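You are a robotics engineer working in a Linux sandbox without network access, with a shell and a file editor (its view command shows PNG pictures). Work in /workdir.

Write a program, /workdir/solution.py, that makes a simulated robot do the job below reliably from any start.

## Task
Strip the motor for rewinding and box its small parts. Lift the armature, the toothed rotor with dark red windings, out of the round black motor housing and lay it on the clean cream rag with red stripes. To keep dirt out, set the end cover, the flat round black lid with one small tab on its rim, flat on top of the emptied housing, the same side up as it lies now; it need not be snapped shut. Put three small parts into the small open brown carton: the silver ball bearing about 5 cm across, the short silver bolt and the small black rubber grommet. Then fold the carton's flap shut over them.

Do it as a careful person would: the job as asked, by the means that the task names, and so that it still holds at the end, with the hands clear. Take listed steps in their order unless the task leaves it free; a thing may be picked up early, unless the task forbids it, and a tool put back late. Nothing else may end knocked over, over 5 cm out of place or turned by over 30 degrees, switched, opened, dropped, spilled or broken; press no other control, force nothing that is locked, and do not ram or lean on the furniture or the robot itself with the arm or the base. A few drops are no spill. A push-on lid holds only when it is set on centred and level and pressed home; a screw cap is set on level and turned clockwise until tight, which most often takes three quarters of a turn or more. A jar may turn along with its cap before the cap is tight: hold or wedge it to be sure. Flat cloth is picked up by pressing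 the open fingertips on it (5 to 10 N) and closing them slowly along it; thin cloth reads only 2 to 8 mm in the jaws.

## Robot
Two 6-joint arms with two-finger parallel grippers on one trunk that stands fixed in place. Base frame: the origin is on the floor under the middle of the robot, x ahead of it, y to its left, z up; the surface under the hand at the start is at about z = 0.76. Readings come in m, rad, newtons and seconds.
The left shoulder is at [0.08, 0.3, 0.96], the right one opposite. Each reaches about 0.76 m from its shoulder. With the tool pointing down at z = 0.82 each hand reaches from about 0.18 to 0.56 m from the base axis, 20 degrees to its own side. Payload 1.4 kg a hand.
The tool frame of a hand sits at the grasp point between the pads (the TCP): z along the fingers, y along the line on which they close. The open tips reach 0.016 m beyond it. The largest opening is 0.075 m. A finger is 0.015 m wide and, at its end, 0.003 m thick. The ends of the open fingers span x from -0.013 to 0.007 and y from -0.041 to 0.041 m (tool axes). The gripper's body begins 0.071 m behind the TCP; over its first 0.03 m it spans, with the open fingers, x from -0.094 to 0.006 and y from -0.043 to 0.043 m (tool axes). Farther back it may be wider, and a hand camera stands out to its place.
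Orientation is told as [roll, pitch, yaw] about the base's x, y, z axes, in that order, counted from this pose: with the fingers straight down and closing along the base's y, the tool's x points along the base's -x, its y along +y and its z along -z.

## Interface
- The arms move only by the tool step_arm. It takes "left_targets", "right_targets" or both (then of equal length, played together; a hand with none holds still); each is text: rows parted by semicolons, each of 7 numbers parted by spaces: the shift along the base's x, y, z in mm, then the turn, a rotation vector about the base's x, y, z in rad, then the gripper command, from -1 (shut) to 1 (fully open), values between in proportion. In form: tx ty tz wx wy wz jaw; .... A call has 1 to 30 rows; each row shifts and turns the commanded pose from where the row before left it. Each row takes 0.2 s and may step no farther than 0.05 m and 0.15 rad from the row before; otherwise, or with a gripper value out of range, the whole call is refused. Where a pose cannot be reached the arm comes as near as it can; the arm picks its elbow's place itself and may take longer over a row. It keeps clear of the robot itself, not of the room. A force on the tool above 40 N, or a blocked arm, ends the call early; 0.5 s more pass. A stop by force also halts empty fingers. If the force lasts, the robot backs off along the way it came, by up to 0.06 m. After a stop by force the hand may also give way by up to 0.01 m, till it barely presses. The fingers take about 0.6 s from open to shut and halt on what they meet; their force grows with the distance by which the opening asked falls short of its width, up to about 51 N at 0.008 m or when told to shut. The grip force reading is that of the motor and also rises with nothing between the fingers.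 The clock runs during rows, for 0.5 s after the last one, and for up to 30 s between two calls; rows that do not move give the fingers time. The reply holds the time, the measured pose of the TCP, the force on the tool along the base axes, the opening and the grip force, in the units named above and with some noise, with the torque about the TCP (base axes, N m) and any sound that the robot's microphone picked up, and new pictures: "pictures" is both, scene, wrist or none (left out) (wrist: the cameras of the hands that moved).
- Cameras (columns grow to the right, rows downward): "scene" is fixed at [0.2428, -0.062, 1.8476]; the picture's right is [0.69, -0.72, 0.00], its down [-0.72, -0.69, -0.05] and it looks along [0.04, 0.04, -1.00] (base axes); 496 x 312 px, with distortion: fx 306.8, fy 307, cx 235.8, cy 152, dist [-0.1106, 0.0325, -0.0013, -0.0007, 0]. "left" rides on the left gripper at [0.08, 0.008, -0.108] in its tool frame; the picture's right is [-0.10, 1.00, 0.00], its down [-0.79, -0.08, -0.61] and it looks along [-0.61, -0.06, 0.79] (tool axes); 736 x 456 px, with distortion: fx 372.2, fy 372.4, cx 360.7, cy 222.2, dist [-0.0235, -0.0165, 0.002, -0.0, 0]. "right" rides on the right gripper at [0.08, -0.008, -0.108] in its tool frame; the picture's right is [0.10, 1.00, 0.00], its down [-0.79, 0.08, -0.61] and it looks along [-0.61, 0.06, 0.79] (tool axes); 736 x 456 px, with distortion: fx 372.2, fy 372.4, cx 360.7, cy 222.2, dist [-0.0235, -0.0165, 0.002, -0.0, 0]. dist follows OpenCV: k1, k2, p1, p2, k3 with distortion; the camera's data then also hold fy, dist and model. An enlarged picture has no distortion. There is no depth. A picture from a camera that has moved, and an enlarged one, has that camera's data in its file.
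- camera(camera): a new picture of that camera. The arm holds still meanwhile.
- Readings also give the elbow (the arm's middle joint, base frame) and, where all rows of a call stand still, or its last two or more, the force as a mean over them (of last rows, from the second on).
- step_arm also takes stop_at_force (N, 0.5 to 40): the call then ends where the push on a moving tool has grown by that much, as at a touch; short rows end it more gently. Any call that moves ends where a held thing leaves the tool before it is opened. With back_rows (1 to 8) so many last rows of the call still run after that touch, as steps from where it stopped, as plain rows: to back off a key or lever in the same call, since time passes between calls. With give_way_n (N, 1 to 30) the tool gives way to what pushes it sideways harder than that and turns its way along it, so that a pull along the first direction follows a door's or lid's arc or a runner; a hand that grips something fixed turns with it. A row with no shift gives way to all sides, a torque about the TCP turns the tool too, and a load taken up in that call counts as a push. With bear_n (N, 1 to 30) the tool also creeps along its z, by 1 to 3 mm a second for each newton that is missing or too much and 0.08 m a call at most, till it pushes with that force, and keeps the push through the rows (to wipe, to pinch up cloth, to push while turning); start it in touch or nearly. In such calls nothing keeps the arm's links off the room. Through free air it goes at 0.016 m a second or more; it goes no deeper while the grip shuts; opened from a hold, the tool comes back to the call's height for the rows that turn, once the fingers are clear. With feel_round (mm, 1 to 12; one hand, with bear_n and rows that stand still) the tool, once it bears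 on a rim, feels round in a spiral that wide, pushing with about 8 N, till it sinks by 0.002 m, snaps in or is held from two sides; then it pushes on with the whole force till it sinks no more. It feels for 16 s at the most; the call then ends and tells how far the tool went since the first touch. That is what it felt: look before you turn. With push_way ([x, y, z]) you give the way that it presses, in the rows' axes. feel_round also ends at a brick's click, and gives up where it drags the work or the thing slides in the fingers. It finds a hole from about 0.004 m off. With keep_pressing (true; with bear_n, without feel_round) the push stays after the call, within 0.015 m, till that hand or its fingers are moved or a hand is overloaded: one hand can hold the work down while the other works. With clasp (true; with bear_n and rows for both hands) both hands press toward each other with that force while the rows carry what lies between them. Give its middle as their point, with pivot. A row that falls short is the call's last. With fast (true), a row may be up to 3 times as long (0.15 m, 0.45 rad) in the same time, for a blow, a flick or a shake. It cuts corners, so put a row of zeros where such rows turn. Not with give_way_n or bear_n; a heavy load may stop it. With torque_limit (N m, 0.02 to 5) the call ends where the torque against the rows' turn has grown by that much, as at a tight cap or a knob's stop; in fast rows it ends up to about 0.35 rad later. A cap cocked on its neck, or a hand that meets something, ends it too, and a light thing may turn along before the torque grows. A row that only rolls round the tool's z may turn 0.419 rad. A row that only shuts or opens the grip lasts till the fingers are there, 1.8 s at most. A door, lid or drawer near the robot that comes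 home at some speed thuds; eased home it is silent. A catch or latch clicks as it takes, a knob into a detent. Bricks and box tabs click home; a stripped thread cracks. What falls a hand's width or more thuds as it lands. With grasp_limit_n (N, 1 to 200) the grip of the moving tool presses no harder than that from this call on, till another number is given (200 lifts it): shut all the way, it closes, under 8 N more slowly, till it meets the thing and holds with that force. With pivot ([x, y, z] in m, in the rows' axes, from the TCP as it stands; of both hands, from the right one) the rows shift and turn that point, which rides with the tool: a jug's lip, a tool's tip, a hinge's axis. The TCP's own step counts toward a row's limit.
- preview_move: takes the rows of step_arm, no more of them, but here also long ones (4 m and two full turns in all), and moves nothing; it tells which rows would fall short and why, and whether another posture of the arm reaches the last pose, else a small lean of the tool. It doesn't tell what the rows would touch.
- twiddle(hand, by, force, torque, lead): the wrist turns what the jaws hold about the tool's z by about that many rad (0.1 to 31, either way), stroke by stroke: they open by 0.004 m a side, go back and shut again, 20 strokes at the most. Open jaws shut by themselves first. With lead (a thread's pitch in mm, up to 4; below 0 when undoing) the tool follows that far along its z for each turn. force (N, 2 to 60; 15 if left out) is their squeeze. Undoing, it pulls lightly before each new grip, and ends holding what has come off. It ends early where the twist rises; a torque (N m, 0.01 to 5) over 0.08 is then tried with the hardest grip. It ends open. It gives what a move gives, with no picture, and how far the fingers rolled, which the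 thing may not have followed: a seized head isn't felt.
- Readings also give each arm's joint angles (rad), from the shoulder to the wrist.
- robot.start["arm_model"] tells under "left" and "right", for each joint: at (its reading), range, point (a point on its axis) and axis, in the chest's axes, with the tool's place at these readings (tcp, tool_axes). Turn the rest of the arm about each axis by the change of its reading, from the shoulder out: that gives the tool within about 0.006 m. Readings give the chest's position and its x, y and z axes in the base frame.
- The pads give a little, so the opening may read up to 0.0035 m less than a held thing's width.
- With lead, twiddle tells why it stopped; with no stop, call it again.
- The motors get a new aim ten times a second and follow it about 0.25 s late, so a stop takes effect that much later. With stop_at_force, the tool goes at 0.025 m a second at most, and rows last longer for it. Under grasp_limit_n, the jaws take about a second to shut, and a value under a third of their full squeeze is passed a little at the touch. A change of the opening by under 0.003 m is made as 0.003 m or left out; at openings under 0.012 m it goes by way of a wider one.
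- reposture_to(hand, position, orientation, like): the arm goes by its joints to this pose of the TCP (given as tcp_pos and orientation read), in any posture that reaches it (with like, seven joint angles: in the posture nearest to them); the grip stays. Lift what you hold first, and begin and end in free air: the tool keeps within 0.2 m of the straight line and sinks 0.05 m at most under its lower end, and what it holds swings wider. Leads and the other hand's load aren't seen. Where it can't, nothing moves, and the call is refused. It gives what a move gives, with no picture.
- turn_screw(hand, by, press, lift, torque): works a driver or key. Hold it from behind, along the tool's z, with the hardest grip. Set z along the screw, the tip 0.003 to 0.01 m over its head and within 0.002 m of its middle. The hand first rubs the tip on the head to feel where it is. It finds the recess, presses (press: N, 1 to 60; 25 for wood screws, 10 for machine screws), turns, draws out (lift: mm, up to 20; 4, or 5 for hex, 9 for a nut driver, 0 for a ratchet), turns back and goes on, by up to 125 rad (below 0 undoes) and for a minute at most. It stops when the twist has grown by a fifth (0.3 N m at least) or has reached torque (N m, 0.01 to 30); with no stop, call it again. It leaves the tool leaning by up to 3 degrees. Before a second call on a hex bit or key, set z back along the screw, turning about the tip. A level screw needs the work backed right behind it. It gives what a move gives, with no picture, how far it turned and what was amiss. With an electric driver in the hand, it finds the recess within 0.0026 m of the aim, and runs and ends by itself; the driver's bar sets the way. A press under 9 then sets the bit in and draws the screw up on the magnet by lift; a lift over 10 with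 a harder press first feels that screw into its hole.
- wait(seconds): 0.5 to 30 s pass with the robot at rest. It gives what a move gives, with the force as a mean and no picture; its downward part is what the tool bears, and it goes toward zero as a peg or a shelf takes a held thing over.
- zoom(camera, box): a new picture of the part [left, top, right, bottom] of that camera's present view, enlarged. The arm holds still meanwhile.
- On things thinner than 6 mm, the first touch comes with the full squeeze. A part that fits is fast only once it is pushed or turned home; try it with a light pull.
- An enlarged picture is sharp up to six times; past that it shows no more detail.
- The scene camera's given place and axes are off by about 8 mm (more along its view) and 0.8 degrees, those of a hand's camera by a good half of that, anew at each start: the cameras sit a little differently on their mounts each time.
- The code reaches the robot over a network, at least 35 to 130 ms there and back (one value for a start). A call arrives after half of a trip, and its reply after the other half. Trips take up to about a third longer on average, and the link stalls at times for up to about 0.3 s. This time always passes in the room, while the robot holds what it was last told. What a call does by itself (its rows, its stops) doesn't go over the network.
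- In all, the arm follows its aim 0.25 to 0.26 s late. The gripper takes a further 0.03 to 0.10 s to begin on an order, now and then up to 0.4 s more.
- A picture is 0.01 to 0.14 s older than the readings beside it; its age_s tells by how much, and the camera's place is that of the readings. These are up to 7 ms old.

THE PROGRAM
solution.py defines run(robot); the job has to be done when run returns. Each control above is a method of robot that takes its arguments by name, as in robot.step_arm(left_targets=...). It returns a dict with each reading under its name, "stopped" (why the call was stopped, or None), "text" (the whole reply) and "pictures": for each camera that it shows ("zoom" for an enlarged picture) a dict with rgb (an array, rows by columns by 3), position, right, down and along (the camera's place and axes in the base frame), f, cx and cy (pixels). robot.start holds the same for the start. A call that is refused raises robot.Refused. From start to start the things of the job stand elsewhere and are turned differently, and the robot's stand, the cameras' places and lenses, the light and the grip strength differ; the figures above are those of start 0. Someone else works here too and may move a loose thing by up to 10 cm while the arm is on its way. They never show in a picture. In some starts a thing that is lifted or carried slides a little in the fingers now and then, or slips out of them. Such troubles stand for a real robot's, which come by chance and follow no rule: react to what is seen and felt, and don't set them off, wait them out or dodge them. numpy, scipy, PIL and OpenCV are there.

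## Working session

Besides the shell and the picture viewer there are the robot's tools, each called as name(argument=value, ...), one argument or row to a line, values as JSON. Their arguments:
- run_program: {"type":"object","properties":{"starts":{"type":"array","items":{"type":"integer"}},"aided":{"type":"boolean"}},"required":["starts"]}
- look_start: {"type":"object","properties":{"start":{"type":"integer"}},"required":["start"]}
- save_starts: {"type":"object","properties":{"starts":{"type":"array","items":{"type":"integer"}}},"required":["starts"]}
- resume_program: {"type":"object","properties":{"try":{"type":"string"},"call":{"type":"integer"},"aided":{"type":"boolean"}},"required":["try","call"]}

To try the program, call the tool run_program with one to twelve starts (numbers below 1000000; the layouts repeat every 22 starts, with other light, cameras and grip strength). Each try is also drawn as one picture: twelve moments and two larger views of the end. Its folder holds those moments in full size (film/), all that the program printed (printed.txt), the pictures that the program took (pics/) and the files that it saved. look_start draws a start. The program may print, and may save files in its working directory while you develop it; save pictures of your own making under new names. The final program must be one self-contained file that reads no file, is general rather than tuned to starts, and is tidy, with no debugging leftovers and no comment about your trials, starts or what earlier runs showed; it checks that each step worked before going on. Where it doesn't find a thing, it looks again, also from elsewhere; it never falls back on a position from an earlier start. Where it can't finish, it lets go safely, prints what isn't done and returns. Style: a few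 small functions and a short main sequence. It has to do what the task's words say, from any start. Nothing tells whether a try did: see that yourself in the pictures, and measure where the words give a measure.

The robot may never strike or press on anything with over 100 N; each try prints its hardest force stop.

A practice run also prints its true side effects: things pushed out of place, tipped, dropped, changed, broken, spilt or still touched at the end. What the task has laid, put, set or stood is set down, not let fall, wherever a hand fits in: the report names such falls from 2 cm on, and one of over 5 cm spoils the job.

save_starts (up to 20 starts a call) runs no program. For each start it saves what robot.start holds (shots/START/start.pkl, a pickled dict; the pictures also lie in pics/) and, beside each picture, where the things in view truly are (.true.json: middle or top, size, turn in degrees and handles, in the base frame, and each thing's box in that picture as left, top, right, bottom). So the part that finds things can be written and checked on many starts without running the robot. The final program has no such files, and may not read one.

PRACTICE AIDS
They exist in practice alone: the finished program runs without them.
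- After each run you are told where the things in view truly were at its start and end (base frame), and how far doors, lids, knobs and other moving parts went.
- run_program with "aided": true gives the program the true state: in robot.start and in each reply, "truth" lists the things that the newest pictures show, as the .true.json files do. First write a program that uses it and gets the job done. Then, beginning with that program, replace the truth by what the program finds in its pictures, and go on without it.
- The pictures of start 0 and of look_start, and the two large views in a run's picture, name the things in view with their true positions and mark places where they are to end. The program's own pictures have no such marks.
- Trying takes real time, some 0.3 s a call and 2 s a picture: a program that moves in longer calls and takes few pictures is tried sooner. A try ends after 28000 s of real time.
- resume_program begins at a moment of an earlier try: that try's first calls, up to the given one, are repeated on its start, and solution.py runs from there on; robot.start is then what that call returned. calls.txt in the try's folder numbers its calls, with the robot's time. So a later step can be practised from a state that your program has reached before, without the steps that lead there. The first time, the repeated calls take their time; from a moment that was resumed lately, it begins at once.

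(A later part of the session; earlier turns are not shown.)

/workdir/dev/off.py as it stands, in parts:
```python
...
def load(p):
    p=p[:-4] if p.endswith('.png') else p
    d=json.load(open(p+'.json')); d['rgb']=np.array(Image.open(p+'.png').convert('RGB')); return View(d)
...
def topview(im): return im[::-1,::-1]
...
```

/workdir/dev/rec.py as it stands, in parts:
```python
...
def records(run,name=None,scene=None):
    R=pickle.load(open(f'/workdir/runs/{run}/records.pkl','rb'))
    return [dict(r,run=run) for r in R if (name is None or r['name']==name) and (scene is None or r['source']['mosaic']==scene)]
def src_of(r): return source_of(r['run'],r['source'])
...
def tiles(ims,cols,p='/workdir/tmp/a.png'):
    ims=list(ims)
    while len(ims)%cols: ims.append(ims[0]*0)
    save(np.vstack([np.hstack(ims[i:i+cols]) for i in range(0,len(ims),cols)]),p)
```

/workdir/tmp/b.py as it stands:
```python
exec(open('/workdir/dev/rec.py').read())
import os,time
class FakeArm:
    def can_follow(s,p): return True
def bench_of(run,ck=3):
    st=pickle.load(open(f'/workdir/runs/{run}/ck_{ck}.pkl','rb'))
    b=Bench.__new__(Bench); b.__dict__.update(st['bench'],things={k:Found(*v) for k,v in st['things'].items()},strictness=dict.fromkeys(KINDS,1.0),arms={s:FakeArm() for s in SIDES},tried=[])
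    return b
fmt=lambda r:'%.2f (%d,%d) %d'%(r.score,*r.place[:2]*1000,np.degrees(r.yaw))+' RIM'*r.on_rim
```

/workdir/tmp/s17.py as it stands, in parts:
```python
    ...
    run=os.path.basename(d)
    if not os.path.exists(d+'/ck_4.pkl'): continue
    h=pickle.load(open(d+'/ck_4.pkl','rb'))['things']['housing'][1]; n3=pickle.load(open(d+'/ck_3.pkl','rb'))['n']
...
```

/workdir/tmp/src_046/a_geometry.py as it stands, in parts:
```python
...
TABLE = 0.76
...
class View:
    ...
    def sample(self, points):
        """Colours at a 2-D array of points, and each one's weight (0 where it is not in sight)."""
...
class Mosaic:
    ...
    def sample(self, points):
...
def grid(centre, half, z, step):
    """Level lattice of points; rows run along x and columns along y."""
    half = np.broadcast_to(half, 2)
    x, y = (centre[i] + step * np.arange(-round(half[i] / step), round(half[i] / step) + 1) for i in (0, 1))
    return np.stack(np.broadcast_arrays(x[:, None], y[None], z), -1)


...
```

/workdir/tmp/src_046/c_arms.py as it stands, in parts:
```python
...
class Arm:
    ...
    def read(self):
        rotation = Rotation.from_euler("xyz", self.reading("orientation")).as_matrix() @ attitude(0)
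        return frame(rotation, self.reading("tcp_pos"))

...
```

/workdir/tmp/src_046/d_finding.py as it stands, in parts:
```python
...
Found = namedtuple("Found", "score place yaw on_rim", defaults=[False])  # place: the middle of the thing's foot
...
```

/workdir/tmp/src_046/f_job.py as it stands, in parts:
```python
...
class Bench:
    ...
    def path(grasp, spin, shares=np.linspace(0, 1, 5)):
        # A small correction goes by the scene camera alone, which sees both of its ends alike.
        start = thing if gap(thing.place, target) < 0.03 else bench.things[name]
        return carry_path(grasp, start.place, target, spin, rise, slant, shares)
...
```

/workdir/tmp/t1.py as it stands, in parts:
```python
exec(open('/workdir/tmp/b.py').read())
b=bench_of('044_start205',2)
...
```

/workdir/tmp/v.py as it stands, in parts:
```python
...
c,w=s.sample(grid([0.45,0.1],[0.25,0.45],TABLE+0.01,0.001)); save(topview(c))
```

run_program(
  starts=[212,213,214,215,216,217,218,219,220,221,222,223],
)

```text
start 212: the program ran to its end; ended at 488 s after 374 calls; force stops 0; side effects: none; picture: runs/047_start212/film.png
truly, at the start (base frame, m): motor armature middle [0.43, 0.18, 0.797], turned -90.0 degrees; clean cream rag middle [0.373, 0.388, 0.761], its own corners [[0.266, 0.485, 0.761], [0.275, 0.288, 0.761], [0.473, 0.295, 0.762], [0.465, 0.492, 0.761]], 100% lying open; motor end cover middle [0.388, -0.007, 0.774], turned 161.0 degrees; motor housing middle [0.43, 0.174, 0.783], turned -90.0 degrees; old bearing middle [0.285, 0.142, 0.767], turned 58.0 degrees; small open carton middle [0.402, -0.233, 0.817], turned 179.0 degrees; rubber grommet middle [0.365, 0.092, 0.771], turned -6.0 degrees; carton flap middle [0.402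, -0.301, 0.88], turned to 8.1 degrees (shut 180.0, open 0.0); compressor shaft middle [0.604, 0.297, 0.904], turned to -0.0 degrees (shut 0.0, open 360.0); compressor pulley seat middle [0.604, 0.297, 0.863], turned to 0.0 degrees (shut 0.0, open 360.0); air-con compressor middle [0.622, 0.295, 0.833], turned -90.0 degrees; small pry bar middle [0.675, 0.241, 0.767], turned 4.0 degrees; small spanner middle [0.71, 0.188, 0.765], turned -30.0 degrees; small hex key middle [0.715, 0.165, 0.766], turned -92.0 degrees; ball-pein hammer middle [0.652, -0.11, 0.777], turned -25.0 degrees; extension bar middle [0.648, 0.051, 0.768], turned -22.0 degrees
truly, at the end (base frame, m): motor armature middle [0.366, 0.388, 0.794], turned -90.0 degrees; clean cream rag middle [0.373, 0.388, 0.761], its own corners [[0.266, 0.485, 0.761], [0.275, 0.288, 0.761], [0.473, 0.295, 0.762], [0.465, 0.492, 0.761]], 100% lying open; motor end cover middle [0.423, 0.171, 0.82], turned 161.0 degrees; motor housing middle [0.426, 0.176, 0.783], turned -90.0 degrees; old bearing middle [0.403, -0.239, 0.771], turned 159.0 degrees; small open carton middle [0.402, -0.233, 0.817], turned 179.0 degrees; rubber grommet middle [0.402, -0.246, 0.79], turned 44.0 degrees; short bolt middle [0.359, -0.234, 0.768], turned -67.0 degrees; carton flap middle [0.402, -0.251, 0.876], turned to 180.0 degrees (shut 180.0, open 0.0); vice jaw middle [0.38, -0.768, 0.83], slid to -0.0 (shut 0.0, open 0.08); vice screw bar middle [0.38, -0.843, 0.806], turned to -0.0 degrees (shut 0.0, open 200.0)
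truly, parts that move: carton flap turns from 180 (shut) to 0 (open) degrees: 8.1 at the start, 8.1 to 180 on the way, 180 at the end; compressor shaft turns from 0 (shut) to 360 (open) degrees: -0 at the start, -0 to -0 on the way, -0 at the end; compressor pulley seat turns from 0 (shut) to 360 (open) degrees: 0 at the start, 0 to 0 on the way, 0 at the end; vice jaw slides from 0 (shut) to 80 (open) mm: -0 at the start, -0 to -0 on the way, -0 at the end; vice screw bar turns from 0 (shut) to 200 (open) degrees: -0 at the start, -0 to -0 on the way, -0 at the end
The job is done.
cpu 148

start 213: the program ran to its end; ended at 568 s after 427 calls; force stops 0; side effects: none; picture: runs/047_start213/film.png
truly, at the start (base frame, m): motor armature middle [0.43, 0.23, 0.797], turned -90.0 degrees; clean cream rag middle [0.373, 0.438, 0.761], its own corners [[0.266, 0.535, 0.761], [0.275, 0.338, 0.761], [0.473, 0.345, 0.762], [0.465, 0.542, 0.761]], 100% lying open; motor end cover middle [0.471, 0.05, 0.774], turned -90.0 degrees; motor housing middle [0.43, 0.224, 0.783], turned -90.0 degrees; old bearing middle [0.306, 0.235, 0.767], turned -65.0 degrees; small open carton middle [0.307, -0.104, 0.817], turned -178.0 degrees; rubber grommet middle [0.257, 0.165, 0.771], turned 136.0 degrees; short bolt middle [0.431, 0.147, 0.764], turned -48.0 degrees; carton flap middle [0.309, -0.171, 0.881], turned to 11.7 degrees (shut 180.0, open 0.0); air-con compressor middle [0.622, 0.345, 0.833], turned -90.0 degrees; small pry bar middle [0.675, 0.291, 0.767], turned 4.0 degrees; grey screwdriver middle [0.648, 0.061, 0.776], turned -13.0 degrees; extension bar middle [0.648, 0.101, 0.768], turned -22.0 degrees; small spanner middle [0.71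, 0.238, 0.765], turned -30.0 degrees; small hex key middle [0.715, 0.215, 0.766], turned -92.0 degrees; medium hex key middle [0.679, 0.151, 0.766], turned -160.0 degrees
truly, at the end (base frame, m): motor armature middle [0.37, 0.438, 0.793], turned -90.0 degrees; clean cream rag middle [0.373, 0.438, 0.761], its own corners [[0.266, 0.535, 0.761], [0.275, 0.338, 0.761], [0.473, 0.345, 0.762], [0.465, 0.542, 0.761]], 100% lying open; motor end cover middle [0.437, 0.233, 0.82], turned -90.0 degrees; motor housing middle [0.429, 0.226, 0.783], turned -90.0 degrees; old bearing middle [0.307, -0.112, 0.771], turned 69.0 degrees; small open carton middle [0.307, -0.104, 0.817], turned -178.0 degrees; rubber grommet middle [0.307, -0.113, 0.79], turned -113.0 degrees; short bolt middle [0.272, -0.085, 0.768], turned -74.0 degrees; carton flap middle [0.308, -0.121, 0.876], turned to 180.0 degrees (shut 180.0, open 0.0); vice jaw middle [0.38, -0.718, 0.83], slid to -0.0 (shut 0.0, open 0.08); vice screw bar middle [0.38, -0.793, 0.806], turned to -0.0 degrees (shut 0.0, open 200.0)
truly, parts that move: carton flap turns from 180 (shut) to 0 (open) degrees: 11.7 at the start, 11.7 to 180 on the way, 180 at the end; vice jaw slides from 0 (shut) to 80 (open) mm: -0 at the start, -0 to -0 on the way, -0 at the end; vice screw bar turns from 0 (shut) to 200 (open) degrees: -0 at the start, -0 to -0 on the way, -0 at the end; compressor shaft turns from 0 (shut) to 360 (open) degrees: -0 at the start, -0 to -0 on the way, -0 at the end; compressor pulley seat turns from 0 (shut) to 360 (open) degrees: 0 at the start, 0 to 0 on the way, 0 at the end
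The job is done.
cpu 153

start 214: the program ran to its end; ended at 625 s after 399 calls; force stops 0; side effects: none; picture: runs/047_start214/film.png
truly, at the start (base frame, m): motor armature middle [0.43, 0.23, 0.797], turned -90.0 degrees; clean cream rag middle [0.373, 0.438, 0.761], its own corners [[0.266, 0.535, 0.761], [0.275, 0.338, 0.761], [0.473, 0.345, 0.762], [0.465, 0.542, 0.761]], 100% lying open; motor end cover middle [0.398, 0.071, 0.774], turned -14.0 degrees; motor housing middle [0.43, 0.224, 0.783], turned -90.0 degrees; old bearing middle [0.325, 0.234, 0.767], turned -95.0 degrees; small open carton middle [0.328, -0.137, 0.817], turned -25.0 degrees; rubber grommet middle [0.253, -0.007, 0.771], turned 176.0 degrees; short bolt middle [0.345, 0.181, 0.764], turned -58.0 degrees; carton flap middle [0.357, -0.076, 0.881], turned to 11.7 degrees (shut 180.0, open 0.0); compressor shaft middle [0.604, 0.347, 0.904], turned to -0.0 degrees (shut 0.0, open 360.0); compressor pulley seat middle [0.604, 0.347, 0.863], turned to 0.0 degrees (shut 0.0, open 360.0); air-con compressor middle [0.622, 0.345, 0.833], turned -90.0 degrees; small pry bar middle [0.675, 0.291, 0.767], turned 4.0 degrees; grey screwdriver middle [0.648, 0.061, 0.776], turned -13.0 degrees; extension bar middle [0.648, 0.101, 0.768], turned -22.0 degrees; small spanner middle [0.71, 0.238, 0.765], turned -30.0 degrees
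truly, at the end (base frame, m): motor armature middle [0.376, 0.434, 0.793], turned -90.0 degrees; clean cream rag middle [0.373, 0.438, 0.761], its own corners [[0.266, 0.535, 0.761], [0.275, 0.338, 0.761], [0.473, 0.345, 0.762], [0.465, 0.542, 0.761]], 100% lying open; motor end cover middle [0.428, 0.239, 0.82], turned 16.0 degrees; motor housing middle [0.431, 0.223, 0.783], turned -90.0 degrees; old bearing middle [0.326, -0.139, 0.771], turned -139.0 degrees; small open carton middle [0.328, -0.137, 0.817], turned -25.0 degrees; rubber grommet middle [0.34, -0.112, 0.791], turned 154.0 degrees; short bolt middle [0.293, -0.117, 0.768], turned 148.0 degrees; carton flap middle [0.335, -0.121, 0.876], turned to 180.0 degrees (shut 180.0, open 0.0); vice jaw middle [0.38, -0.718, 0.83], slid to -0.0 (shut 0.0, open 0.08); vice screw bar middle [0.38, -0.793, 0.806], turned to -0.0 degrees (shut 0.0, open 200.0)
truly, parts that move: carton flap turns from 180 (shut) to 0 (open) degrees: 11.7 at the start, 11.7 to 180 on the way, 180 at the end; compressor shaft turns from 0 (shut) to 360 (open) degrees: -0 at the start, -0 to -0 on the way, -0 at the end; compressor pulley seat turns from 0 (shut) to 360 (open) degrees: 0 at the start, 0 to 0 on the way, 0 at the end; vice screw bar turns from 0 (shut) to 200 (open) degrees: -0 at the start, -0 to -0 on the way, -0 at the end; vice jaw slides from 0 (shut) to 80 (open) mm: -0 at the start, -0 to -0 on the way, -0 at the end
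Setback: the bearing is not where it was.
The job is done.
cpu 161

start 215: the program ran to its end; ended at 577 s after 443 calls; force stops 0; side effects: none; picture: runs/047_start215/film.png
truly, at the start (base frame, m): motor armature middle [0.43, 0.23, 0.797], turned -90.0 degrees; clean cream rag middle [0.373, 0.438, 0.761], its own corners [[0.266, 0.535, 0.761], [0.275, 0.338, 0.761], [0.473, 0.345, 0.762], [0.465, 0.542, 0.761]], 100% lying open; motor end cover middle [0.471, 0.05, 0.774], turned -90.0 degrees; motor housing middle [0.43, 0.224, 0.783], turned -90.0 degrees; old bearing middle [0.263, 0.241, 0.767], turned -74.0 degrees; small open carton middle [0.371, -0.16, 0.817], turned 62.0 degrees; rubber grommet middle [0.35, 0.004, 0.771], turned -82.0 degrees; carton flap middle [0.312, -0.128, 0.881], turned to 11.7 degrees (shut 180.0, open 0.0); compressor shaft middle [0.604, 0.347, 0.904], turned to -0.0 degrees (shut 0.0, open 360.0); air-con compressor middle [0.622, 0.345, 0.833], turned -90.0 degrees; small pry bar middle [0.675, 0.291, 0.767], turned 4.0 degrees; grey screwdriver middle [0.648, 0.061, 0.776], turned -13.0 degrees; extension bar middle [0.648, 0.101, 0.768], turned -22.0 degrees; small spanner middle [0.71, 0.238, 0.765], turned -30.0 degrees; small hex key middle [0.715, 0.215, 0.766], turned -92.0 degrees; medium hex key middle [0.679, 0.151, 0.766], turned -160.0 degrees
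truly, at the end (base frame, m): motor armature middle [0.366, 0.438, 0.794], turned -90.0 degrees; clean cream rag middle [0.373, 0.438, 0.761], its own corners [[0.266, 0.535, 0.761], [0.275, 0.338, 0.761], [0.473, 0.345, 0.762], [0.465, 0.542, 0.761]], 100% lying open; motor end cover middle [0.44, 0.238, 0.82], turned -60.0 degrees; motor housing middle [0.43, 0.226, 0.783], turned -90.0 degrees; small open carton middle [0.372, -0.16, 0.817], turned 62.0 degrees; rubber grommet middle [0.391, -0.181, 0.777], turned 152.0 degrees; short bolt middle [0.376, -0.215, 0.768], turned -46.0 degrees; carton flap middle [0.356, -0.152, 0.876], turned to 180.0 degrees (shut 180.0, open 0.0); vice jaw middle [0.38, -0.718, 0.83], slid to -0.0 (shut 0.0, open 0.08); vice screw bar middle [0.38, -0.793, 0.806], turned to -0.0 degrees (shut 0.0, open 200.0)
truly, parts that move: carton flap turns from 180 (shut) to 0 (open) degrees: 11.7 at the start, 11.7 to 180 on the way, 180 at the end; compressor shaft turns from 0 (shut) to 360 (open) degrees: -0 at the start, -0 to -0 on the way, -0 at the end; vice jaw slides from 0 (shut) to 80 (open) mm: -0 at the start, -0 to -0 on the way, -0 at the end; compressor pulley seat turns from 0 (shut) to 360 (open) degrees: 0 at the start, 0 to 0 on the way, 0 at the end; vice screw bar turns from 0 (shut) to 200 (open) degrees: -0 at the start, -0 to -0 on the way, -0 at the end
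The job is done.
cpu 158

start 216: the program ran to its end; ended at 635 s after 563 calls; force stops 0; side effects: none; picture: runs/047_start216/film.png
truly, at the start (base frame, m): motor armature middle [0.48, 0.23, 0.797], turned -90.0 degrees; clean cream rag middle [0.423, 0.438, 0.761], its own corners [[0.316, 0.535, 0.761], [0.325, 0.338, 0.761], [0.523, 0.345, 0.762], [0.515, 0.542, 0.761]], 100% lying open; motor end cover middle [0.521, 0.05, 0.774], turned -90.0 degrees; motor housing middle [0.48, 0.224, 0.783], turned -90.0 degrees; old bearing middle [0.363, 0.264, 0.767], turned -128.0 degrees; small open carton middle [0.461, -0.19, 0.817], turned -72.0 degrees; rubber grommet middle [0.421, 0.002, 0.771], turned -7.0 degrees; short bolt middle [0.476, 0.121, 0.764], turned 28.0 degrees; carton flap middle [0.525, -0.169, 0.881], turned to 11.7 degrees (shut 180.0, open 0.0); compressor shaft middle [0.654, 0.347, 0.904], turned to -0.0 degrees (shut 0.0, open 360.0); air-con compressor middle [0.672, 0.345, 0.833], turned -90.0 degrees; small pry bar middle [0.725, 0.291, 0.767], turned 4.0 degrees; grey screwdriver middle [0.698, 0.061, 0.776], turned -13.0 degrees; extension bar middle [0.698, 0.101, 0.768], turned -22.0 degrees; small spanner middle [0.76, 0.238, 0.765], turned -30.0 degrees; small hex key middle [0.765, 0.215, 0.766], turned -92.0 degrees
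truly, at the end (base frame, m): motor armature middle [0.422, 0.437, 0.793], turned -88.0 degrees; clean cream rag middle [0.423, 0.438, 0.761], its own corners [[0.316, 0.535, 0.761], [0.325, 0.338, 0.761], [0.523, 0.345, 0.762], [0.515, 0.542, 0.761]], 100% lying open; motor end cover middle [0.486, 0.232, 0.82], turned -92.0 degrees; motor housing middle [0.475, 0.227, 0.783], turned -90.0 degrees; old bearing middle [0.462, -0.19, 0.771], turned -51.0 degrees; small open carton middle [0.462, -0.19, 0.817], turned -73.0 degrees; rubber grommet middle [0.464, -0.23, 0.775], turned -54.0 degrees; short bolt middle [0.458, -0.175, 0.783], turned -75.0 degrees; carton flap middle [0.479, -0.185, 0.876], turned to 180.0 degrees (shut 180.0, open 0.0); vice jaw middle [0.43, -0.718, 0.83], slid to -0.0 (shut 0.0, open 0.08); vice screw bar middle [0.43, -0.793, 0.806], turned to -0.0 degrees (shut 0.0, open 200.0)
truly, parts that move: carton flap turns from 180 (shut) to 0 (open) degrees: 11.7 at the start, 11.7 to 180 on the way, 180 at the end; compressor shaft turns from 0 (shut) to 360 (open) degrees: -0 at the start, -0 to -0 on the way, -0 at the end; vice jaw slides from 0 (shut) to 80 (open) mm: -0 at the start, -0 to -0 on the way, -0 at the end; compressor pulley seat turns from 0 (shut) to 360 (open) degrees: 0 at the start, 0 to 0 on the way, 0 at the end; vice screw bar turns from 0 (shut) to 200 (open) degrees: -0 at the start, -0 to -0 on the way, -0 at the end
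The job is done.
cpu 179

start 217: the program ran to its end; ended at 592 s after 471 calls; force stops 0; side effects: none; picture: runs/047_start217/film.png
truly, at the start (base frame, m): motor armature middle [0.43, 0.23, 0.797], turned -90.0 degrees; clean cream rag middle [0.373, 0.438, 0.761], its own corners [[0.266, 0.535, 0.761], [0.275, 0.338, 0.761], [0.473, 0.345, 0.762], [0.465, 0.542, 0.761]], 100% lying open; motor end cover middle [0.471, 0.05, 0.774], turned -90.0 degrees; motor housing middle [0.43, 0.224, 0.783], turned -90.0 degrees; old bearing middle [0.242, 0.234, 0.767], turned 104.0 degrees; small open carton middle [0.284, -0.173, 0.817], turned -29.0 degrees; rubber grommet middle [0.317, -0.005, 0.771], turned 155.0 degrees; short bolt middle [0.344, 0.264, 0.764], turned 1.0 degrees; carton flap middle [0.317, -0.115, 0.881], turned to 11.7 degrees (shut 180.0, open 0.0); compressor shaft middle [0.604, 0.347, 0.904], turned to -0.0 degrees (shut 0.0, open 360.0); compressor pulley seat middle [0.604, 0.347, 0.863], turned to 0.0 degrees (shut 0.0, open 360.0); air-con compressor middle [0.622, 0.345, 0.833], turned -90.0 degrees; small pry bar middle [0.675, 0.291, 0.767], turned 4.0 degrees; grey screwdriver middle [0.648, 0.061, 0.776], turned -13.0 degrees; extension bar middle [0.648, 0.101, 0.768], turned -22.0 degrees; small spanner middle [0.71, 0.238, 0.765], turned -30.0 degrees
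truly, at the end (base frame, m): motor armature middle [0.371, 0.438, 0.794], turned -90.0 degrees; clean cream rag middle [0.373, 0.438, 0.761], its own corners [[0.266, 0.535, 0.761], [0.275, 0.338, 0.761], [0.473, 0.345, 0.762], [0.465, 0.542, 0.761]], 100% lying open; motor end cover middle [0.443, 0.232, 0.82], turned -91.0 degrees; motor housing middle [0.429, 0.226, 0.783], turned -90.0 degrees; old bearing middle [0.279, -0.182, 0.771], turned 38.0 degrees; small open carton middle [0.284, -0.173, 0.817], turned -29.0 degrees; short bolt middle [0.25, -0.151, 0.768], turned 158.0 degrees; carton flap middle [0.293, -0.157, 0.876], turned to 180.0 degrees (shut 180.0, open 0.0); vice jaw middle [0.38, -0.718, 0.83], slid to -0.0 (shut 0.0, open 0.08); vice screw bar middle [0.38, -0.793, 0.806], turned to -0.0 degrees (shut 0.0, open 200.0); six-hundred-millimetre wiper pack middle [0.213, 1.002, 1.07], turned 0.0 degrees
truly, parts that move: carton flap turns from 180 (shut) to 0 (open) degrees: 11.7 at the start, 11.7 to 180 on the way, 180 at the end; compressor shaft turns from 0 (shut) to 360 (open) degrees: -0 at the start, -0 to -0 on the way, -0 at the end; compressor pulley seat turns from 0 (shut) to 360 (open) degrees: 0 at the start, 0 to 0 on the way, 0 at the end; vice jaw slides from 0 (shut) to 80 (open) mm: -0 at the start, -0 to -0 on the way, -0 at the end; vice screw bar turns from 0 (shut) to 200 (open) degrees: -0 at the start, -0 to -0 on the way, -0 at the end
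The job is done.
cpu 157

start 218: the program ran to its end; ended at 510 s after 353 calls; force stops 0; side effects: none; picture: runs/047_start218/film.png
truly, at the start (base frame, m): motor armature middle [0.43, 0.23, 0.797], turned -90.0 degrees; clean cream rag middle [0.373, 0.438, 0.761], its own corners [[0.266, 0.535, 0.761], [0.275, 0.338, 0.761], [0.473, 0.345, 0.762], [0.465, 0.542, 0.761]], 100% lying open; motor end cover middle [0.416, 0.058, 0.774], turned -3.0 degrees; motor housing middle [0.43, 0.224, 0.783], turned -90.0 degrees; old bearing middle [0.243, 0.177, 0.767], turned 172.0 degrees; small open carton middle [0.28, -0.092, 0.817], turned 163.0 degrees; rubber grommet middle [0.26, 0.061, 0.771], turned -135.0 degrees; carton flap middle [0.261, -0.156, 0.881], turned to 11.7 degrees (shut 180.0, open 0.0); air-con compressor middle [0.622, 0.345, 0.833], turned -90.0 degrees; small pry bar middle [0.675, 0.291, 0.767], turned 4.0 degrees; grey screwdriver middle [0.648, 0.061, 0.776], turned -13.0 degrees; extension bar middle [0.648, 0.101, 0.768], turned -22.0 degrees; small spanner middle [0.71, 0.238, 0.765], turned -30.0 degrees; small hex key middle [0.715, 0.215, 0.766], turned -92.0 degrees; medium hex key middle [0.679, 0.151, 0.766], turned -160.0 degrees; chrome wrench socket middle [0.763, 0.281, 0.772], turned -5.0 degrees
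truly, at the end (base frame, m): motor armature middle [0.367, 0.436, 0.793], turned -90.0 degrees; clean cream rag middle [0.373, 0.438, 0.761], its own corners [[0.266, 0.535, 0.761], [0.275, 0.338, 0.761], [0.473, 0.345, 0.762], [0.465, 0.542, 0.761]], 100% lying open; motor end cover middle [0.428, 0.242, 0.82], turned -3.0 degrees; motor housing middle [0.427, 0.225, 0.783], turned -90.0 degrees; small open carton middle [0.28, -0.092, 0.817], turned 163.0 degrees; rubber grommet middle [0.281, -0.099, 0.79], turned -44.0 degrees; short bolt middle [0.252, -0.063, 0.768], turned -50.0 degrees; carton flap middle [0.275, -0.108, 0.876], turned to 180.0 degrees (shut 180.0, open 0.0); vice jaw middle [0.38, -0.718, 0.83], slid to -0.0 (shut 0.0, open 0.08); vice screw bar middle [0.38, -0.793, 0.806], turned to -0.0 degrees (shut 0.0, open 200.0); six-hundred-millimetre wiper pack middle [0.049, 1.002, 1.07], turned 0.0 degrees; six-hundred-millimetre wiper pack middle [0.213, 1.002, 1.07], turned 0.0 degrees
truly, parts that move: carton flap turns from 180 (shut) to 0 (open) degrees: 11.7 at the start, 11.7 to 180 on the way, 180 at the end; vice jaw slides from 0 (shut) to 80 (open) mm: -0 at the start, -0 to -0 on the way, -0 at the end; compressor shaft turns from 0 (shut) to 360 (open) degrees: -0 at the start, -0 to -0 on the way, -0 at the end; compressor pulley seat turns from 0 (shut) to 360 (open) degrees: 0 at the start, 0 to 0 on the way, 0 at the end; vice screw bar turns from 0 (shut) to 200 (open) degrees: -0 at the start, -0 to -0 on the way, -0 at the end
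The job is done.
cpu 147

start 219: the program ran to its end; ended at 586 s after 417 calls; force stops 0; side effects: none; picture: runs/047_start219/film.png
truly, at the start (base frame, m): motor armature middle [0.43, 0.18, 0.797], turned -90.0 degrees; clean cream rag middle [0.373, 0.388, 0.761], its own corners [[0.266, 0.485, 0.761], [0.275, 0.288, 0.761], [0.473, 0.295, 0.762], [0.465, 0.492, 0.761]], 100% lying open; motor end cover middle [0.471, 0.0, 0.774], turned -90.0 degrees; motor housing middle [0.43, 0.174, 0.783], turned -90.0 degrees; old bearing middle [0.314, 0.189, 0.767], turned 76.0 degrees; small open carton middle [0.292, -0.163, 0.817], turned -19.0 degrees; rubber grommet middle [0.322, 0.064, 0.771], turned -84.0 degrees; short bolt middle [0.33, 0.122, 0.764], turned -43.0 degrees; carton flap middle [0.314, -0.1, 0.881], turned to 11.7 degrees (shut 180.0, open 0.0); compressor pulley seat middle [0.604, 0.297, 0.863], turned to 0.0 degrees (shut 0.0, open 360.0); air-con compressor middle [0.622, 0.295, 0.833], turned -90.0 degrees; small pry bar middle [0.675, 0.241, 0.767], turned 4.0 degrees; small spanner middle [0.71, 0.188, 0.765], turned -30.0 degrees; small hex key middle [0.715, 0.165, 0.766], turned -92.0 degrees; ball-pein hammer middle [0.652, -0.11, 0.777], turned -25.0 degrees; extension bar middle [0.648, 0.051, 0.768], turned -22.0 degrees
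truly, at the end (base frame, m): motor armature middle [0.368, 0.388, 0.793], turned -89.0 degrees; clean cream rag middle [0.373, 0.388, 0.761], its own corners [[0.266, 0.485, 0.761], [0.275, 0.288, 0.761], [0.473, 0.295, 0.762], [0.465, 0.492, 0.761]], 100% lying open; motor end cover middle [0.437, 0.185, 0.82], turned -64.0 degrees; motor housing middle [0.427, 0.175, 0.783], turned -90.0 degrees; old bearing middle [0.29, -0.168, 0.771], turned -178.0 degrees; small open carton middle [0.292, -0.163, 0.817], turned -19.0 degrees; carton flap middle [0.298, -0.147, 0.876], turned to 180.0 degrees (shut 180.0, open 0.0); vice jaw middle [0.38, -0.768, 0.83], slid to -0.0 (shut 0.0, open 0.08); vice screw bar middle [0.38, -0.843, 0.806], turned to -0.0 degrees (shut 0.0, open 200.0)
truly, parts that move: carton flap turns from 180 (shut) to 0 (open) degrees: 11.7 at the start, 11.7 to 180 on the way, 180 at the end; compressor pulley seat turns from 0 (shut) to 360 (open) degrees: 0 at the start, 0 to 0 on the way, 0 at the end; compressor shaft turns from 0 (shut) to 360 (open) degrees: -0 at the start, -0 to -0 on the way, -0 at the end; vice jaw slides from 0 (shut) to 80 (open) mm: -0 at the start, -0 to -0 on the way, -0 at the end; vice screw bar turns from 0 (shut) to 200 (open) degrees: -0 at the start, -0 to -0 on the way, -0 at the end
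Setback: the left arm stopped: stopped in row 4 (left hand): the held thing left the tool; the commanded pose is now the measured one.
Setback: the left arm stopped: stopped in row 8 (left hand): the held thing left the tool; the commanded pose is now the measured one.
Setback: the bearing is not where it was.
The job is done.
cpu 160

start 220: the program ran to its end; ended at 602 s after 387 calls; force stops 0; side effects: none; picture: runs/047_start220/film.png
truly, at the start (base frame, m): motor armature middle [0.43, 0.23, 0.797], turned -90.0 degrees; clean cream rag middle [0.373, 0.438, 0.761], its own corners [[0.266, 0.535, 0.761], [0.275, 0.338, 0.761], [0.473, 0.345, 0.762], [0.465, 0.542, 0.761]], 100% lying open; motor end cover middle [0.471, 0.05, 0.774], turned -90.0 degrees; motor housing middle [0.43, 0.224, 0.783], turned -90.0 degrees; old bearing middle [0.323, 0.235, 0.767], turned 167.0 degrees; small open carton middle [0.336, -0.17, 0.817], turned 10.0 degrees; rubber grommet middle [0.238, 0.114, 0.771], turned -132.0 degrees; short bolt middle [0.324, 0.165, 0.764], turned -77.0 degrees; carton flap middle [0.325, -0.104, 0.881], turned to 11.7 degrees (shut 180.0, open 0.0); compressor shaft middle [0.604, 0.347, 0.904], turned to -0.0 degrees (shut 0.0, open 360.0); air-con compressor middle [0.622, 0.345, 0.833], turned -90.0 degrees; small pry bar middle [0.675, 0.291, 0.767], turned 4.0 degrees; grey screwdriver middle [0.648, 0.061, 0.776], turned -13.0 degrees; extension bar middle [0.648, 0.101, 0.768], turned -22.0 degrees; small spanner middle [0.71, 0.238, 0.765], turned -30.0 degrees; small hex key middle [0.715, 0.215, 0.766], turned -92.0 degrees
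truly, at the end (base frame, m): motor armature middle [0.373, 0.438, 0.793], turned -90.0 degrees; clean cream rag middle [0.373, 0.438, 0.761], its own corners [[0.266, 0.535, 0.761], [0.275, 0.338, 0.761], [0.473, 0.345, 0.762], [0.465, 0.542, 0.761]], 100% lying open; motor end cover middle [0.435, 0.232, 0.82], turned -90.0 degrees; motor housing middle [0.429, 0.225, 0.783], turned -90.0 degrees; old bearing middle [0.337, -0.177, 0.771], turned -123.0 degrees; small open carton middle [0.336, -0.171, 0.817], turned 10.0 degrees; rubber grommet middle [0.336, -0.174, 0.789], turned -4.0 degrees; short bolt middle [0.29, -0.171, 0.773], turned -98.0 degrees; carton flap middle [0.333, -0.154, 0.876], turned to 180.0 degrees (shut 180.0, open 0.0); vice jaw middle [0.38, -0.718, 0.83], slid to -0.0 (shut 0.0, open 0.08); vice screw bar middle [0.38, -0.793, 0.806], turned to -0.0 degrees (shut 0.0, open 200.0)
truly, parts that move: carton flap turns from 180 (shut) to 0 (open) degrees: 11.7 at the start, 11.7 to 180 on the way, 180 at the end; compressor shaft turns from 0 (shut) to 360 (open) degrees: -0 at the start, -0 to -0 on the way, -0 at the end; compressor pulley seat turns from 0 (shut) to 360 (open) degrees: 0 at the start, 0 to 0 on the way, 0 at the end; vice jaw slides from 0 (shut) to 80 (open) mm: -0 at the start, -0 to -0 on the way, -0 at the end; vice screw bar turns from 0 (shut) to 200 (open) degrees: -0 at the start, -0 to -0 on the way, -0 at the end
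Setback: the carton is not where it was.
The job is done.
cpu 150

start 221: the program ran to its end; ended at 469 s after 297 calls; force stops 0; side effects: none; picture: runs/047_start221/film.png
truly, at the start (base frame, m): motor armature middle [0.48, 0.18, 0.797], turned -90.0 degrees; clean cream rag middle [0.423, 0.388, 0.761], its own corners [[0.316, 0.485, 0.761], [0.325, 0.288, 0.761], [0.523, 0.295, 0.762], [0.515, 0.492, 0.761]], 100% lying open; motor end cover middle [0.521, 0.0, 0.774], turned -90.0 degrees; motor housing middle [0.48, 0.174, 0.783], turned -90.0 degrees; old bearing middle [0.321, 0.185, 0.767], turned -121.0 degrees; small open carton middle [0.324, -0.103, 0.817], turned 101.0 degrees; rubber grommet middle [0.395, 0.009, 0.771], turned -77.0 degrees; short bolt middle [0.394, 0.071, 0.764], turned 155.0 degrees; carton flap middle [0.258, -0.116, 0.881], turned to 11.7 degrees (shut 180.0, open 0.0); compressor shaft middle [0.654, 0.297, 0.904], turned to -0.0 degrees (shut 0.0, open 360.0); compressor pulley seat middle [0.654, 0.297, 0.863], turned to 0.0 degrees (shut 0.0, open 360.0); air-con compressor middle [0.672, 0.295, 0.833], turned -90.0 degrees; small pry bar middle [0.725, 0.241, 0.767], turned 4.0 degrees; small spanner middle [0.76, 0.188, 0.765], turned -30.0 degrees; grey screwdriver middle [0.698, 0.011, 0.776], turned -13.0 degrees; small hex key middle [0.765, 0.165, 0.766], turned -92.0 degrees
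truly, at the end (base frame, m): motor armature middle [0.419, 0.389, 0.793], turned -90.0 degrees; clean cream rag middle [0.423, 0.388, 0.761], its own corners [[0.316, 0.485, 0.761], [0.325, 0.288, 0.761], [0.523, 0.295, 0.762], [0.515, 0.492, 0.761]], 100% lying open; motor end cover middle [0.486, 0.181, 0.82], turned -90.0 degrees; motor housing middle [0.478, 0.174, 0.783], turned -90.0 degrees; old bearing middle [0.317, -0.105, 0.771], turned 171.0 degrees; small open carton middle [0.322, -0.104, 0.817], turned 103.0 degrees; carton flap middle [0.305, -0.108, 0.876], turned to 180.0 degrees (shut 180.0, open 0.0); vice jaw middle [0.43, -0.768, 0.83], slid to -0.0 (shut 0.0, open 0.08); vice screw bar middle [0.43, -0.843, 0.806], turned to -0.0 degrees (shut 0.0, open 200.0)
truly, parts that move: carton flap turns from 180 (shut) to 0 (open) degrees: 11.7 at the start, 11.6 to 180 on the way, 180 at the end; compressor shaft turns from 0 (shut) to 360 (open) degrees: -0 at the start, -0 to -0 on the way, -0 at the end; compressor pulley seat turns from 0 (shut) to 360 (open) degrees: 0 at the start, 0 to 0 on the way, 0 at the end; vice jaw slides from 0 (shut) to 80 (open) mm: -0 at the start, -0 to -0 on the way, -0 at the end; vice screw bar turns from 0 (shut) to 200 (open) degrees: -0 at the start, -0 to -0 on the way, -0 at the end
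The job is done.
cpu 135

start 222: the program ran to its end; ended at 613 s after 500 calls; force stops 0; side effects: none; picture: runs/047_start222/film.png
truly, at the start (base frame, m): motor armature middle [0.48, 0.23, 0.797], turned -90.0 degrees; clean cream rag middle [0.423, 0.438, 0.761], its own corners [[0.316, 0.535, 0.761], [0.325, 0.338, 0.761], [0.523, 0.345, 0.762], [0.515, 0.542, 0.761]], 100% lying open; motor end cover middle [0.461, 0.004, 0.774], turned 180.0 degrees; motor housing middle [0.48, 0.224, 0.783], turned -90.0 degrees; old bearing middle [0.333, 0.287, 0.767], turned 124.0 degrees; small open carton middle [0.402, -0.218, 0.817], turned 5.0 degrees; rubber grommet middle [0.38, 0.01, 0.771], turned -144.0 degrees; carton flap middle [0.396, -0.151, 0.881], turned to 11.7 degrees (shut 180.0, open 0.0); air-con compressor middle [0.672, 0.345, 0.833], turned -90.0 degrees; small pry bar middle [0.725, 0.291, 0.767], turned 4.0 degrees; grey screwdriver middle [0.698, 0.061, 0.776], turned -13.0 degrees; extension bar middle [0.698, 0.101, 0.768], turned -22.0 degrees; small spanner middle [0.76, 0.238, 0.765], turned -30.0 degrees; small hex key middle [0.765, 0.215, 0.766], turned -92.0 degrees; medium hex key middle [0.729, 0.151, 0.766], turned -160.0 degrees; chrome wrench socket middle [0.813, 0.281, 0.772], turned -5.0 degrees
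truly, at the end (base frame, m): motor armature middle [0.422, 0.437, 0.794], turned -90.0 degrees; clean cream rag middle [0.423, 0.438, 0.761], its own corners [[0.316, 0.535, 0.761], [0.325, 0.338, 0.761], [0.523, 0.345, 0.762], [0.515, 0.542, 0.761]], 100% lying open; motor end cover middle [0.475, 0.219, 0.82], turned -180.0 degrees; motor housing middle [0.477, 0.225, 0.783], turned -90.0 degrees; old bearing middle [0.399, -0.225, 0.771], turned -97.0 degrees; small open carton middle [0.402, -0.218, 0.817], turned 5.0 degrees; short bolt middle [0.384, -0.209, 0.783], turned 81.0 degrees; carton flap middle [0.4, -0.201, 0.876], turned to 180.0 degrees (shut 180.0, open 0.0); vice jaw middle [0.43, -0.718, 0.83], slid to -0.0 (shut 0.0, open 0.08); vice screw bar middle [0.43, -0.793, 0.806], turned to -0.0 degrees (shut 0.0, open 200.0)
truly, parts that move: carton flap turns from 180 (shut) to 0 (open) degrees: 11.7 at the start, 11.7 to 180 on the way, 180 at the end; vice jaw slides from 0 (shut) to 80 (open) mm: -0 at the start, -0 to -0 on the way, -0 at the end; vice screw bar turns from 0 (shut) to 200 (open) degrees: -0 at the start, -0 to -0 on the way, -0 at the end; compressor shaft turns from 0 (shut) to 360 (open) degrees: -0 at the start, -0 to -0 on the way, -0 at the end; compressor pulley seat turns from 0 (shut) to 360 (open) degrees: 0 at the start, 0 to 0 on the way, 0 at the end
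Setback: the bearing is not where it was.
The job is done.
cpu 157

start 223: the program ran to its end; ended at 550 s after 438 calls; force stops 0; side effects: none; picture: runs/047_start223/film.png
truly, at the start (base frame, m): motor armature middle [0.43, 0.18, 0.797], turned -90.0 degrees; clean cream rag middle [0.373, 0.388, 0.761], its own corners [[0.266, 0.485, 0.761], [0.275, 0.288, 0.761], [0.473, 0.295, 0.762], [0.465, 0.492, 0.761]], 100% lying open; motor end cover middle [0.471, 0.0, 0.774], turned -90.0 degrees; motor housing middle [0.43, 0.174, 0.783], turned -90.0 degrees; old bearing middle [0.286, 0.226, 0.767], turned 50.0 degrees; small open carton middle [0.368, -0.24, 0.817], turned -134.0 degrees; rubber grommet middle [0.279, -0.074, 0.771], turned 39.0 degrees; carton flap middle [0.416, -0.287, 0.881], turned to 11.7 degrees (shut 180.0, open 0.0); compressor shaft middle [0.604, 0.297, 0.904], turned to -0.0 degrees (shut 0.0, open 360.0); compressor pulley seat middle [0.604, 0.297, 0.863], turned to 0.0 degrees (shut 0.0, open 360.0); air-con compressor middle [0.622, 0.295, 0.833], turned -90.0 degrees; ball-pein hammer middle [0.652, -0.11, 0.777], turned -25.0 degrees; small pry bar middle [0.675, 0.241, 0.767], turned 4.0 degrees; blue screwdriver middle [0.67, -0.083, 0.774], turned 157.0 degrees; large hex key middle [0.744, -0.14, 0.767], turned -134.0 degrees; black impact wrench socket middle [0.757, -0.135, 0.782], turned -90.0 degrees
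truly, at the end (base frame, m): motor armature middle [0.368, 0.384, 0.793], turned -90.0 degrees; clean cream rag middle [0.373, 0.388, 0.761], its own corners [[0.266, 0.485, 0.761], [0.275, 0.288, 0.761], [0.473, 0.295, 0.762], [0.465, 0.492, 0.761]], 100% lying open; motor end cover middle [0.442, 0.179, 0.82], turned -90.0 degrees; motor housing middle [0.431, 0.173, 0.783], turned -90.0 degrees; old bearing middle [0.367, -0.237, 0.771], turned 38.0 degrees; small open carton middle [0.371, -0.24, 0.817], turned -133.0 degrees; rubber grommet middle [0.372, -0.236, 0.791], turned 39.0 degrees; short bolt middle [0.349, -0.272, 0.768], turned -121.0 degrees; carton flap middle [0.384, -0.252, 0.876], turned to 180.0 degrees (shut 180.0, open 0.0); vice jaw middle [0.38, -0.768, 0.83], slid to -0.0 (shut 0.0, open 0.08); six-hundred-millimetre wiper pack middle [0.131, 0.956, 1.07], turned 0.0 degrees; six-hundred-millimetre wiper pack middle [0.049, 0.952, 1.07], turned 0.0 degrees; vice screw bar middle [0.38, -0.843, 0.806], turned to -0.0 degrees (shut 0.0, open 200.0)
truly, parts that move: carton flap turns from 180 (shut) to 0 (open) degrees: 11.7 at the start, 11.7 to 180 on the way, 180 at the end; compressor shaft turns from 0 (shut) to 360 (open) degrees: -0 at the start, -0 to -0 on the way, -0 at the end; compressor pulley seat turns from 0 (shut) to 360 (open) degrees: 0 at the start, 0 to 0 on the way, 0 at the end; vice jaw slides from 0 (shut) to 80 (open) mm: -0 at the start, -0 to -0 on the way, -0 at the end; vice screw bar turns from 0 (shut) to 200 (open) degrees: -0 at the start, -0 to -0 on the way, -0 at the end
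Setback: the grommet is not where it was.
The job is done.
cpu 163
```

```bash
cd /workdir && cat tmp/v.py; cat > dev/inbox.py <<'E'
# inbox.py RUNPREFIX : the scene camera's last look into the open carton, for each try
import sys
exec(open('/workdir/tmp/b.py').read())
ims=[]
for d in sorted(glob.glob(f'/workdir/runs/{sys.argv[1]}_start*')):
    run=os.path.basename(d)
    try: st=pickle.load(open(d+'/ck_4.pkl','rb'))
    except FileNotFoundError: continue
    r=[r for r in records(run,scene=True) if r['n']<=st['n']][-1]
    s=src_of(r); c=Found(*st['things']['carton'])
    col,w=s.sample(grid(c.place,0.09,TABLE+0.02,0.0006))
    im=topview(np.clip((col/s.wood)**0.6*230,0,255)).astype(np.uint8).copy()
    cv2.putText(im,run[-3:],(5,20),0,0.7,(255,0,0),2); ims.append(im)
tiles(ims,4)
E
python3 dev/inbox.py 047; for s in 214 219 220 222 223; do echo == $s; grep -B6 -A5 Setback runs/047_start$s/log.txt | cut -c1-170; done
```

```text
exec(open('/workdir/dev/rec.py').read())
run=sys.argv[1]; R=records(run,'rag',True); r=R[int(sys.argv[2])]; s=src_of(r)
c,w=s.sample(grid([0.45,0.1],[0.25,0.45],TABLE+0.01,0.001)); save(topview(c))
== 214
[142  229] way right cost 1.19 slope 0.65 detail None joints [ 1.09  1.07  1.1   0.35  0.18 -0.24]
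[143  229] way left cost 0.30 slope 0.40 detail 0.524 joints [-0.2   0.13  2.61  0.   -0.06  0.14]
[144  229] way left cost 0.30 slope 0.40 detail 0.524 joints [-0.2   0.13  2.61  0.   -0.06  0.14]
[144  229] PICK bearing
[147  248]    left bearing 0.90 [-1  1] 0
[150  251]    left bearing 0.19 [21 10] 0
[150  251] >> Setback: the bearing is not where it was.
[163  259]    scene bearing near ['0.02 (0,-1) 0']
[163  259]    scene bearing all ['0.88 (259,276) 0', '0.61 (432,262) 0']
[163  259]    all bearing 1  0.88 (259,276) 0 
[164  259] way right cost 0.75 slope 0.65 detail None joints [ 1.17  1.17  0.88  0.52  0.33 -0.47]
[165  259] way left cost 0.05 slope 0.00 detail 0.524 joints [-0.27  0.21  2.51  0.42  0.    0.78]
== 219
[ 75   90] way left cost 0.14 slope 0.00 detail 0.0 joints [-0.2   0.62  1.66  0.86  0.   -1.24]
[ 75   90] PICK armature
[ 78  135]    left armature 0.64 [0 0] 0
[ 81  139]    left armature 0.53 [1 1] 0
[ 84  143] jaws 0 -> 0.0277 58.8 miss [-0.4  1.1 -1.1] [-0.1 -0.  -0. ]
[ 86  146]    ! STOP stopped in row 4 (left hand): the held thing left the tool; the commanded pose is now the measured one
[ 86  146] >> Setback: the left arm stopped: stopped in row 4 (left hand): the held thing left the tool; the commanded pose is now the measured one.
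[ 87  148] jaws 0 -> 0.0 30.3 miss [-0.   0.   0.1] [ 0.  0. -0.]
[ 88  149] jaws 0.012 -> 0.0121 0.0 miss [-0.2 -0.   0.1] [ 0.1  0.1 -0. ]
[107  156] way left cost 0.14 slope 0.00 detail 0.0 joints [-0.37  0.69  1.54  0.91  0.    0.67]
[107  156] PICK armature
[110  172]    left armature 0.62 [ 1 -1] 0
--
[147  207] way left cost 0.31 slope 0.50 detail 0.0 joints [-0.61  1.02  1.12  0.58  0.28 -0.55]
[147  207] PICK cover
[150  224]    left cover 0.73 [0 2] 0
[152  227]    left cover 0.69 [0 0] 0
[156  234] jaws 0 -> 0.0195 59.0 miss [ 1.2 -1.3  0.7] [-0.3 -0.2  0.2]
[158  238]    ! STOP stopped in row 8 (left hand): the held thing left the tool; the commanded pose is now the measured one
[158  238] >> Setback: the left arm stopped: stopped in row 8 (left hand): the held thing left the tool; the commanded pose is now the measured one.
[159  239] jaws 0 -> 0.0 45.4 miss [-0.3  0.7  0. ] [0.1 0.2 0. ]
[160  241] jaws 0.012 -> 0.0121 0.0 miss [-0.5  0.8  0. ] [ 0.1  0.2 -0.1]
[179  249] way left cost 0.38 slope 0.35 detail 0.0 joints [-0.57  1.07  0.99  0.9   0.3  -1.02]
[179  249] PICK cover
[182  266]    left cover 0.79 [-1 -1] 0
--
[217  299] == STEP 3 put the bearing, the bolt and the grommet into the carton
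[218  299] way right cost 0.42 slope 0.40 detail None joints [ 1.13  1.16  0.83  0.86 -0.28  0.74]
[219  299] way left cost 0.73 slope 0.55 detail -1.571 joints [-0.34  0.11  2.7  -0.19 -0.19  0.31]
[219  299] PICK bearing
[222  320]    right bearing 0.89 [ 2 -1] 0
[225  323]    right bearing 0.14 [20 18] 0
[225  323] >> Setback: the bearing is not where it was.
[243  333]    scene bearing near ['0.02 (-6,-4) 0']
[243  333]    scene bearing all ['0.91 (253,164) 0', '0.58 (433,197) 0']
[243  333]    all bearing 1  0.91 (253,164) 0 
[244  333] way right cost 0.17 slope 0.00 detail None joints [1.09 1.15 0.86 1.13 0.   1.44]
[244  333] PICK bearing
== 220
[187  291]    right bearing 0.88 [-1 -1] 0
[190  294]    right bearing 0.80 [-1  0] 0
[193  299] jaws 0 -> 0.0475 51.0 miss [-0.1 -0.2 -0.8] [-0.2  0.1  0.3]
[196  303] way right cost 1.03 slope 0.40 detail None joints [ 0.37 -0.01  2.03  0.97  0.37 -1.16]
[198  308]    right carton 0.26 [0 1] 0
[198  308]    right carton 0.26 [0 1] 0
[198  308] >> Setback: the carton is not where it was.
[199  313] jaws 0 -> 0.0475 50.7 miss [-0.9 -2.6 -3. ] [-0.5  0.6 -0.2]
[208  328] touch miss [ 0.1 -0.1  0.5] [ 0.3 -0.3 -0.1] steps 2 [-1.1  0.8 -0.7] [-3.5, -2.2, 0.3] [-7.4, -7.3, 4.7]
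[209  330] jaws 0.0595 -> 0.0595 0.2 miss [-0.7  0.2  0.3] [-0.1 -0.3  0.1]
[223  339] way right cost 0.00 slope 0.00 detail None joints [0.75 0.91 1.31 0.92 0.   0.4 ]
[223  339] PICK bearing
== 222
[248  312] touch miss [ 0.4 -0.   0.2] [ 0.  -0.  -0.1] steps 2 [ 0.8 -0.7 -3.8] [-0.3, 0.0, 0.5] [-3.1, 1.4, 3.0]
[249  314] jaws 0.068 -> 0.0681 0.0 miss [-0.8  0.4 -1.2] [-0.  -0.  -0.1]
[274  326] way right cost 0.10 slope 0.20 detail None joints [ 0.87  1.13  0.87  0.94 -0.03  0.16]
[274  326] PICK bearing
[277  342]    right bearing 0.90 [0 3] 0
[280  345]    right bearing 0.07 [11 16] 0
[280  345] >> Setback: the bearing is not where it was.
[303  354]    scene bearing near ['0.03 (7,7) 0']
[303  354]    scene bearing all ['0.88 (308,39) 0', '0.54 (463,217) 0']
[303  354]    all bearing 1  0.88 (308,39) 0 
[304  354] way right cost 0.00 slope 0.00 detail None joints [0.83 0.77 1.58 0.79 0.   1.53]
[304  354] PICK bearing
== 223
[294  384] jaws 0.0104 -> 0.0104 0.0 miss [-0.2 -1.7 -1.3] [-0.  -0.1 -0. ]
[322  398]    all bearing 1 BOXED 0.34 (448,21) 82 RIM
[323  398] way right cost 0.00 slope 0.00 detail None joints [0.68 0.42 2.16 0.56 0.   1.38]
[323  398] PICK grommet
[326  422]    right grommet 0.85 [-1  0] 0
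[329  425]    right grommet 0.40 [ 0 11] 0
[329  425] >> Setback: the grommet is not where it was.
[351  433]    all bearing 1 BOXED 0.33 (449,21) 82 RIM
[351  433]    scene grommet near ['0.00 (-6,-8) 0']
[351  433]    all grommet 1  0.78 (250,-17) 0 
[352  433] way right cost 0.00 slope 0.00 detail None joints [0.85 0.51 2.02 0.62 0.   1.55]
[352  433] PICK grommet
```

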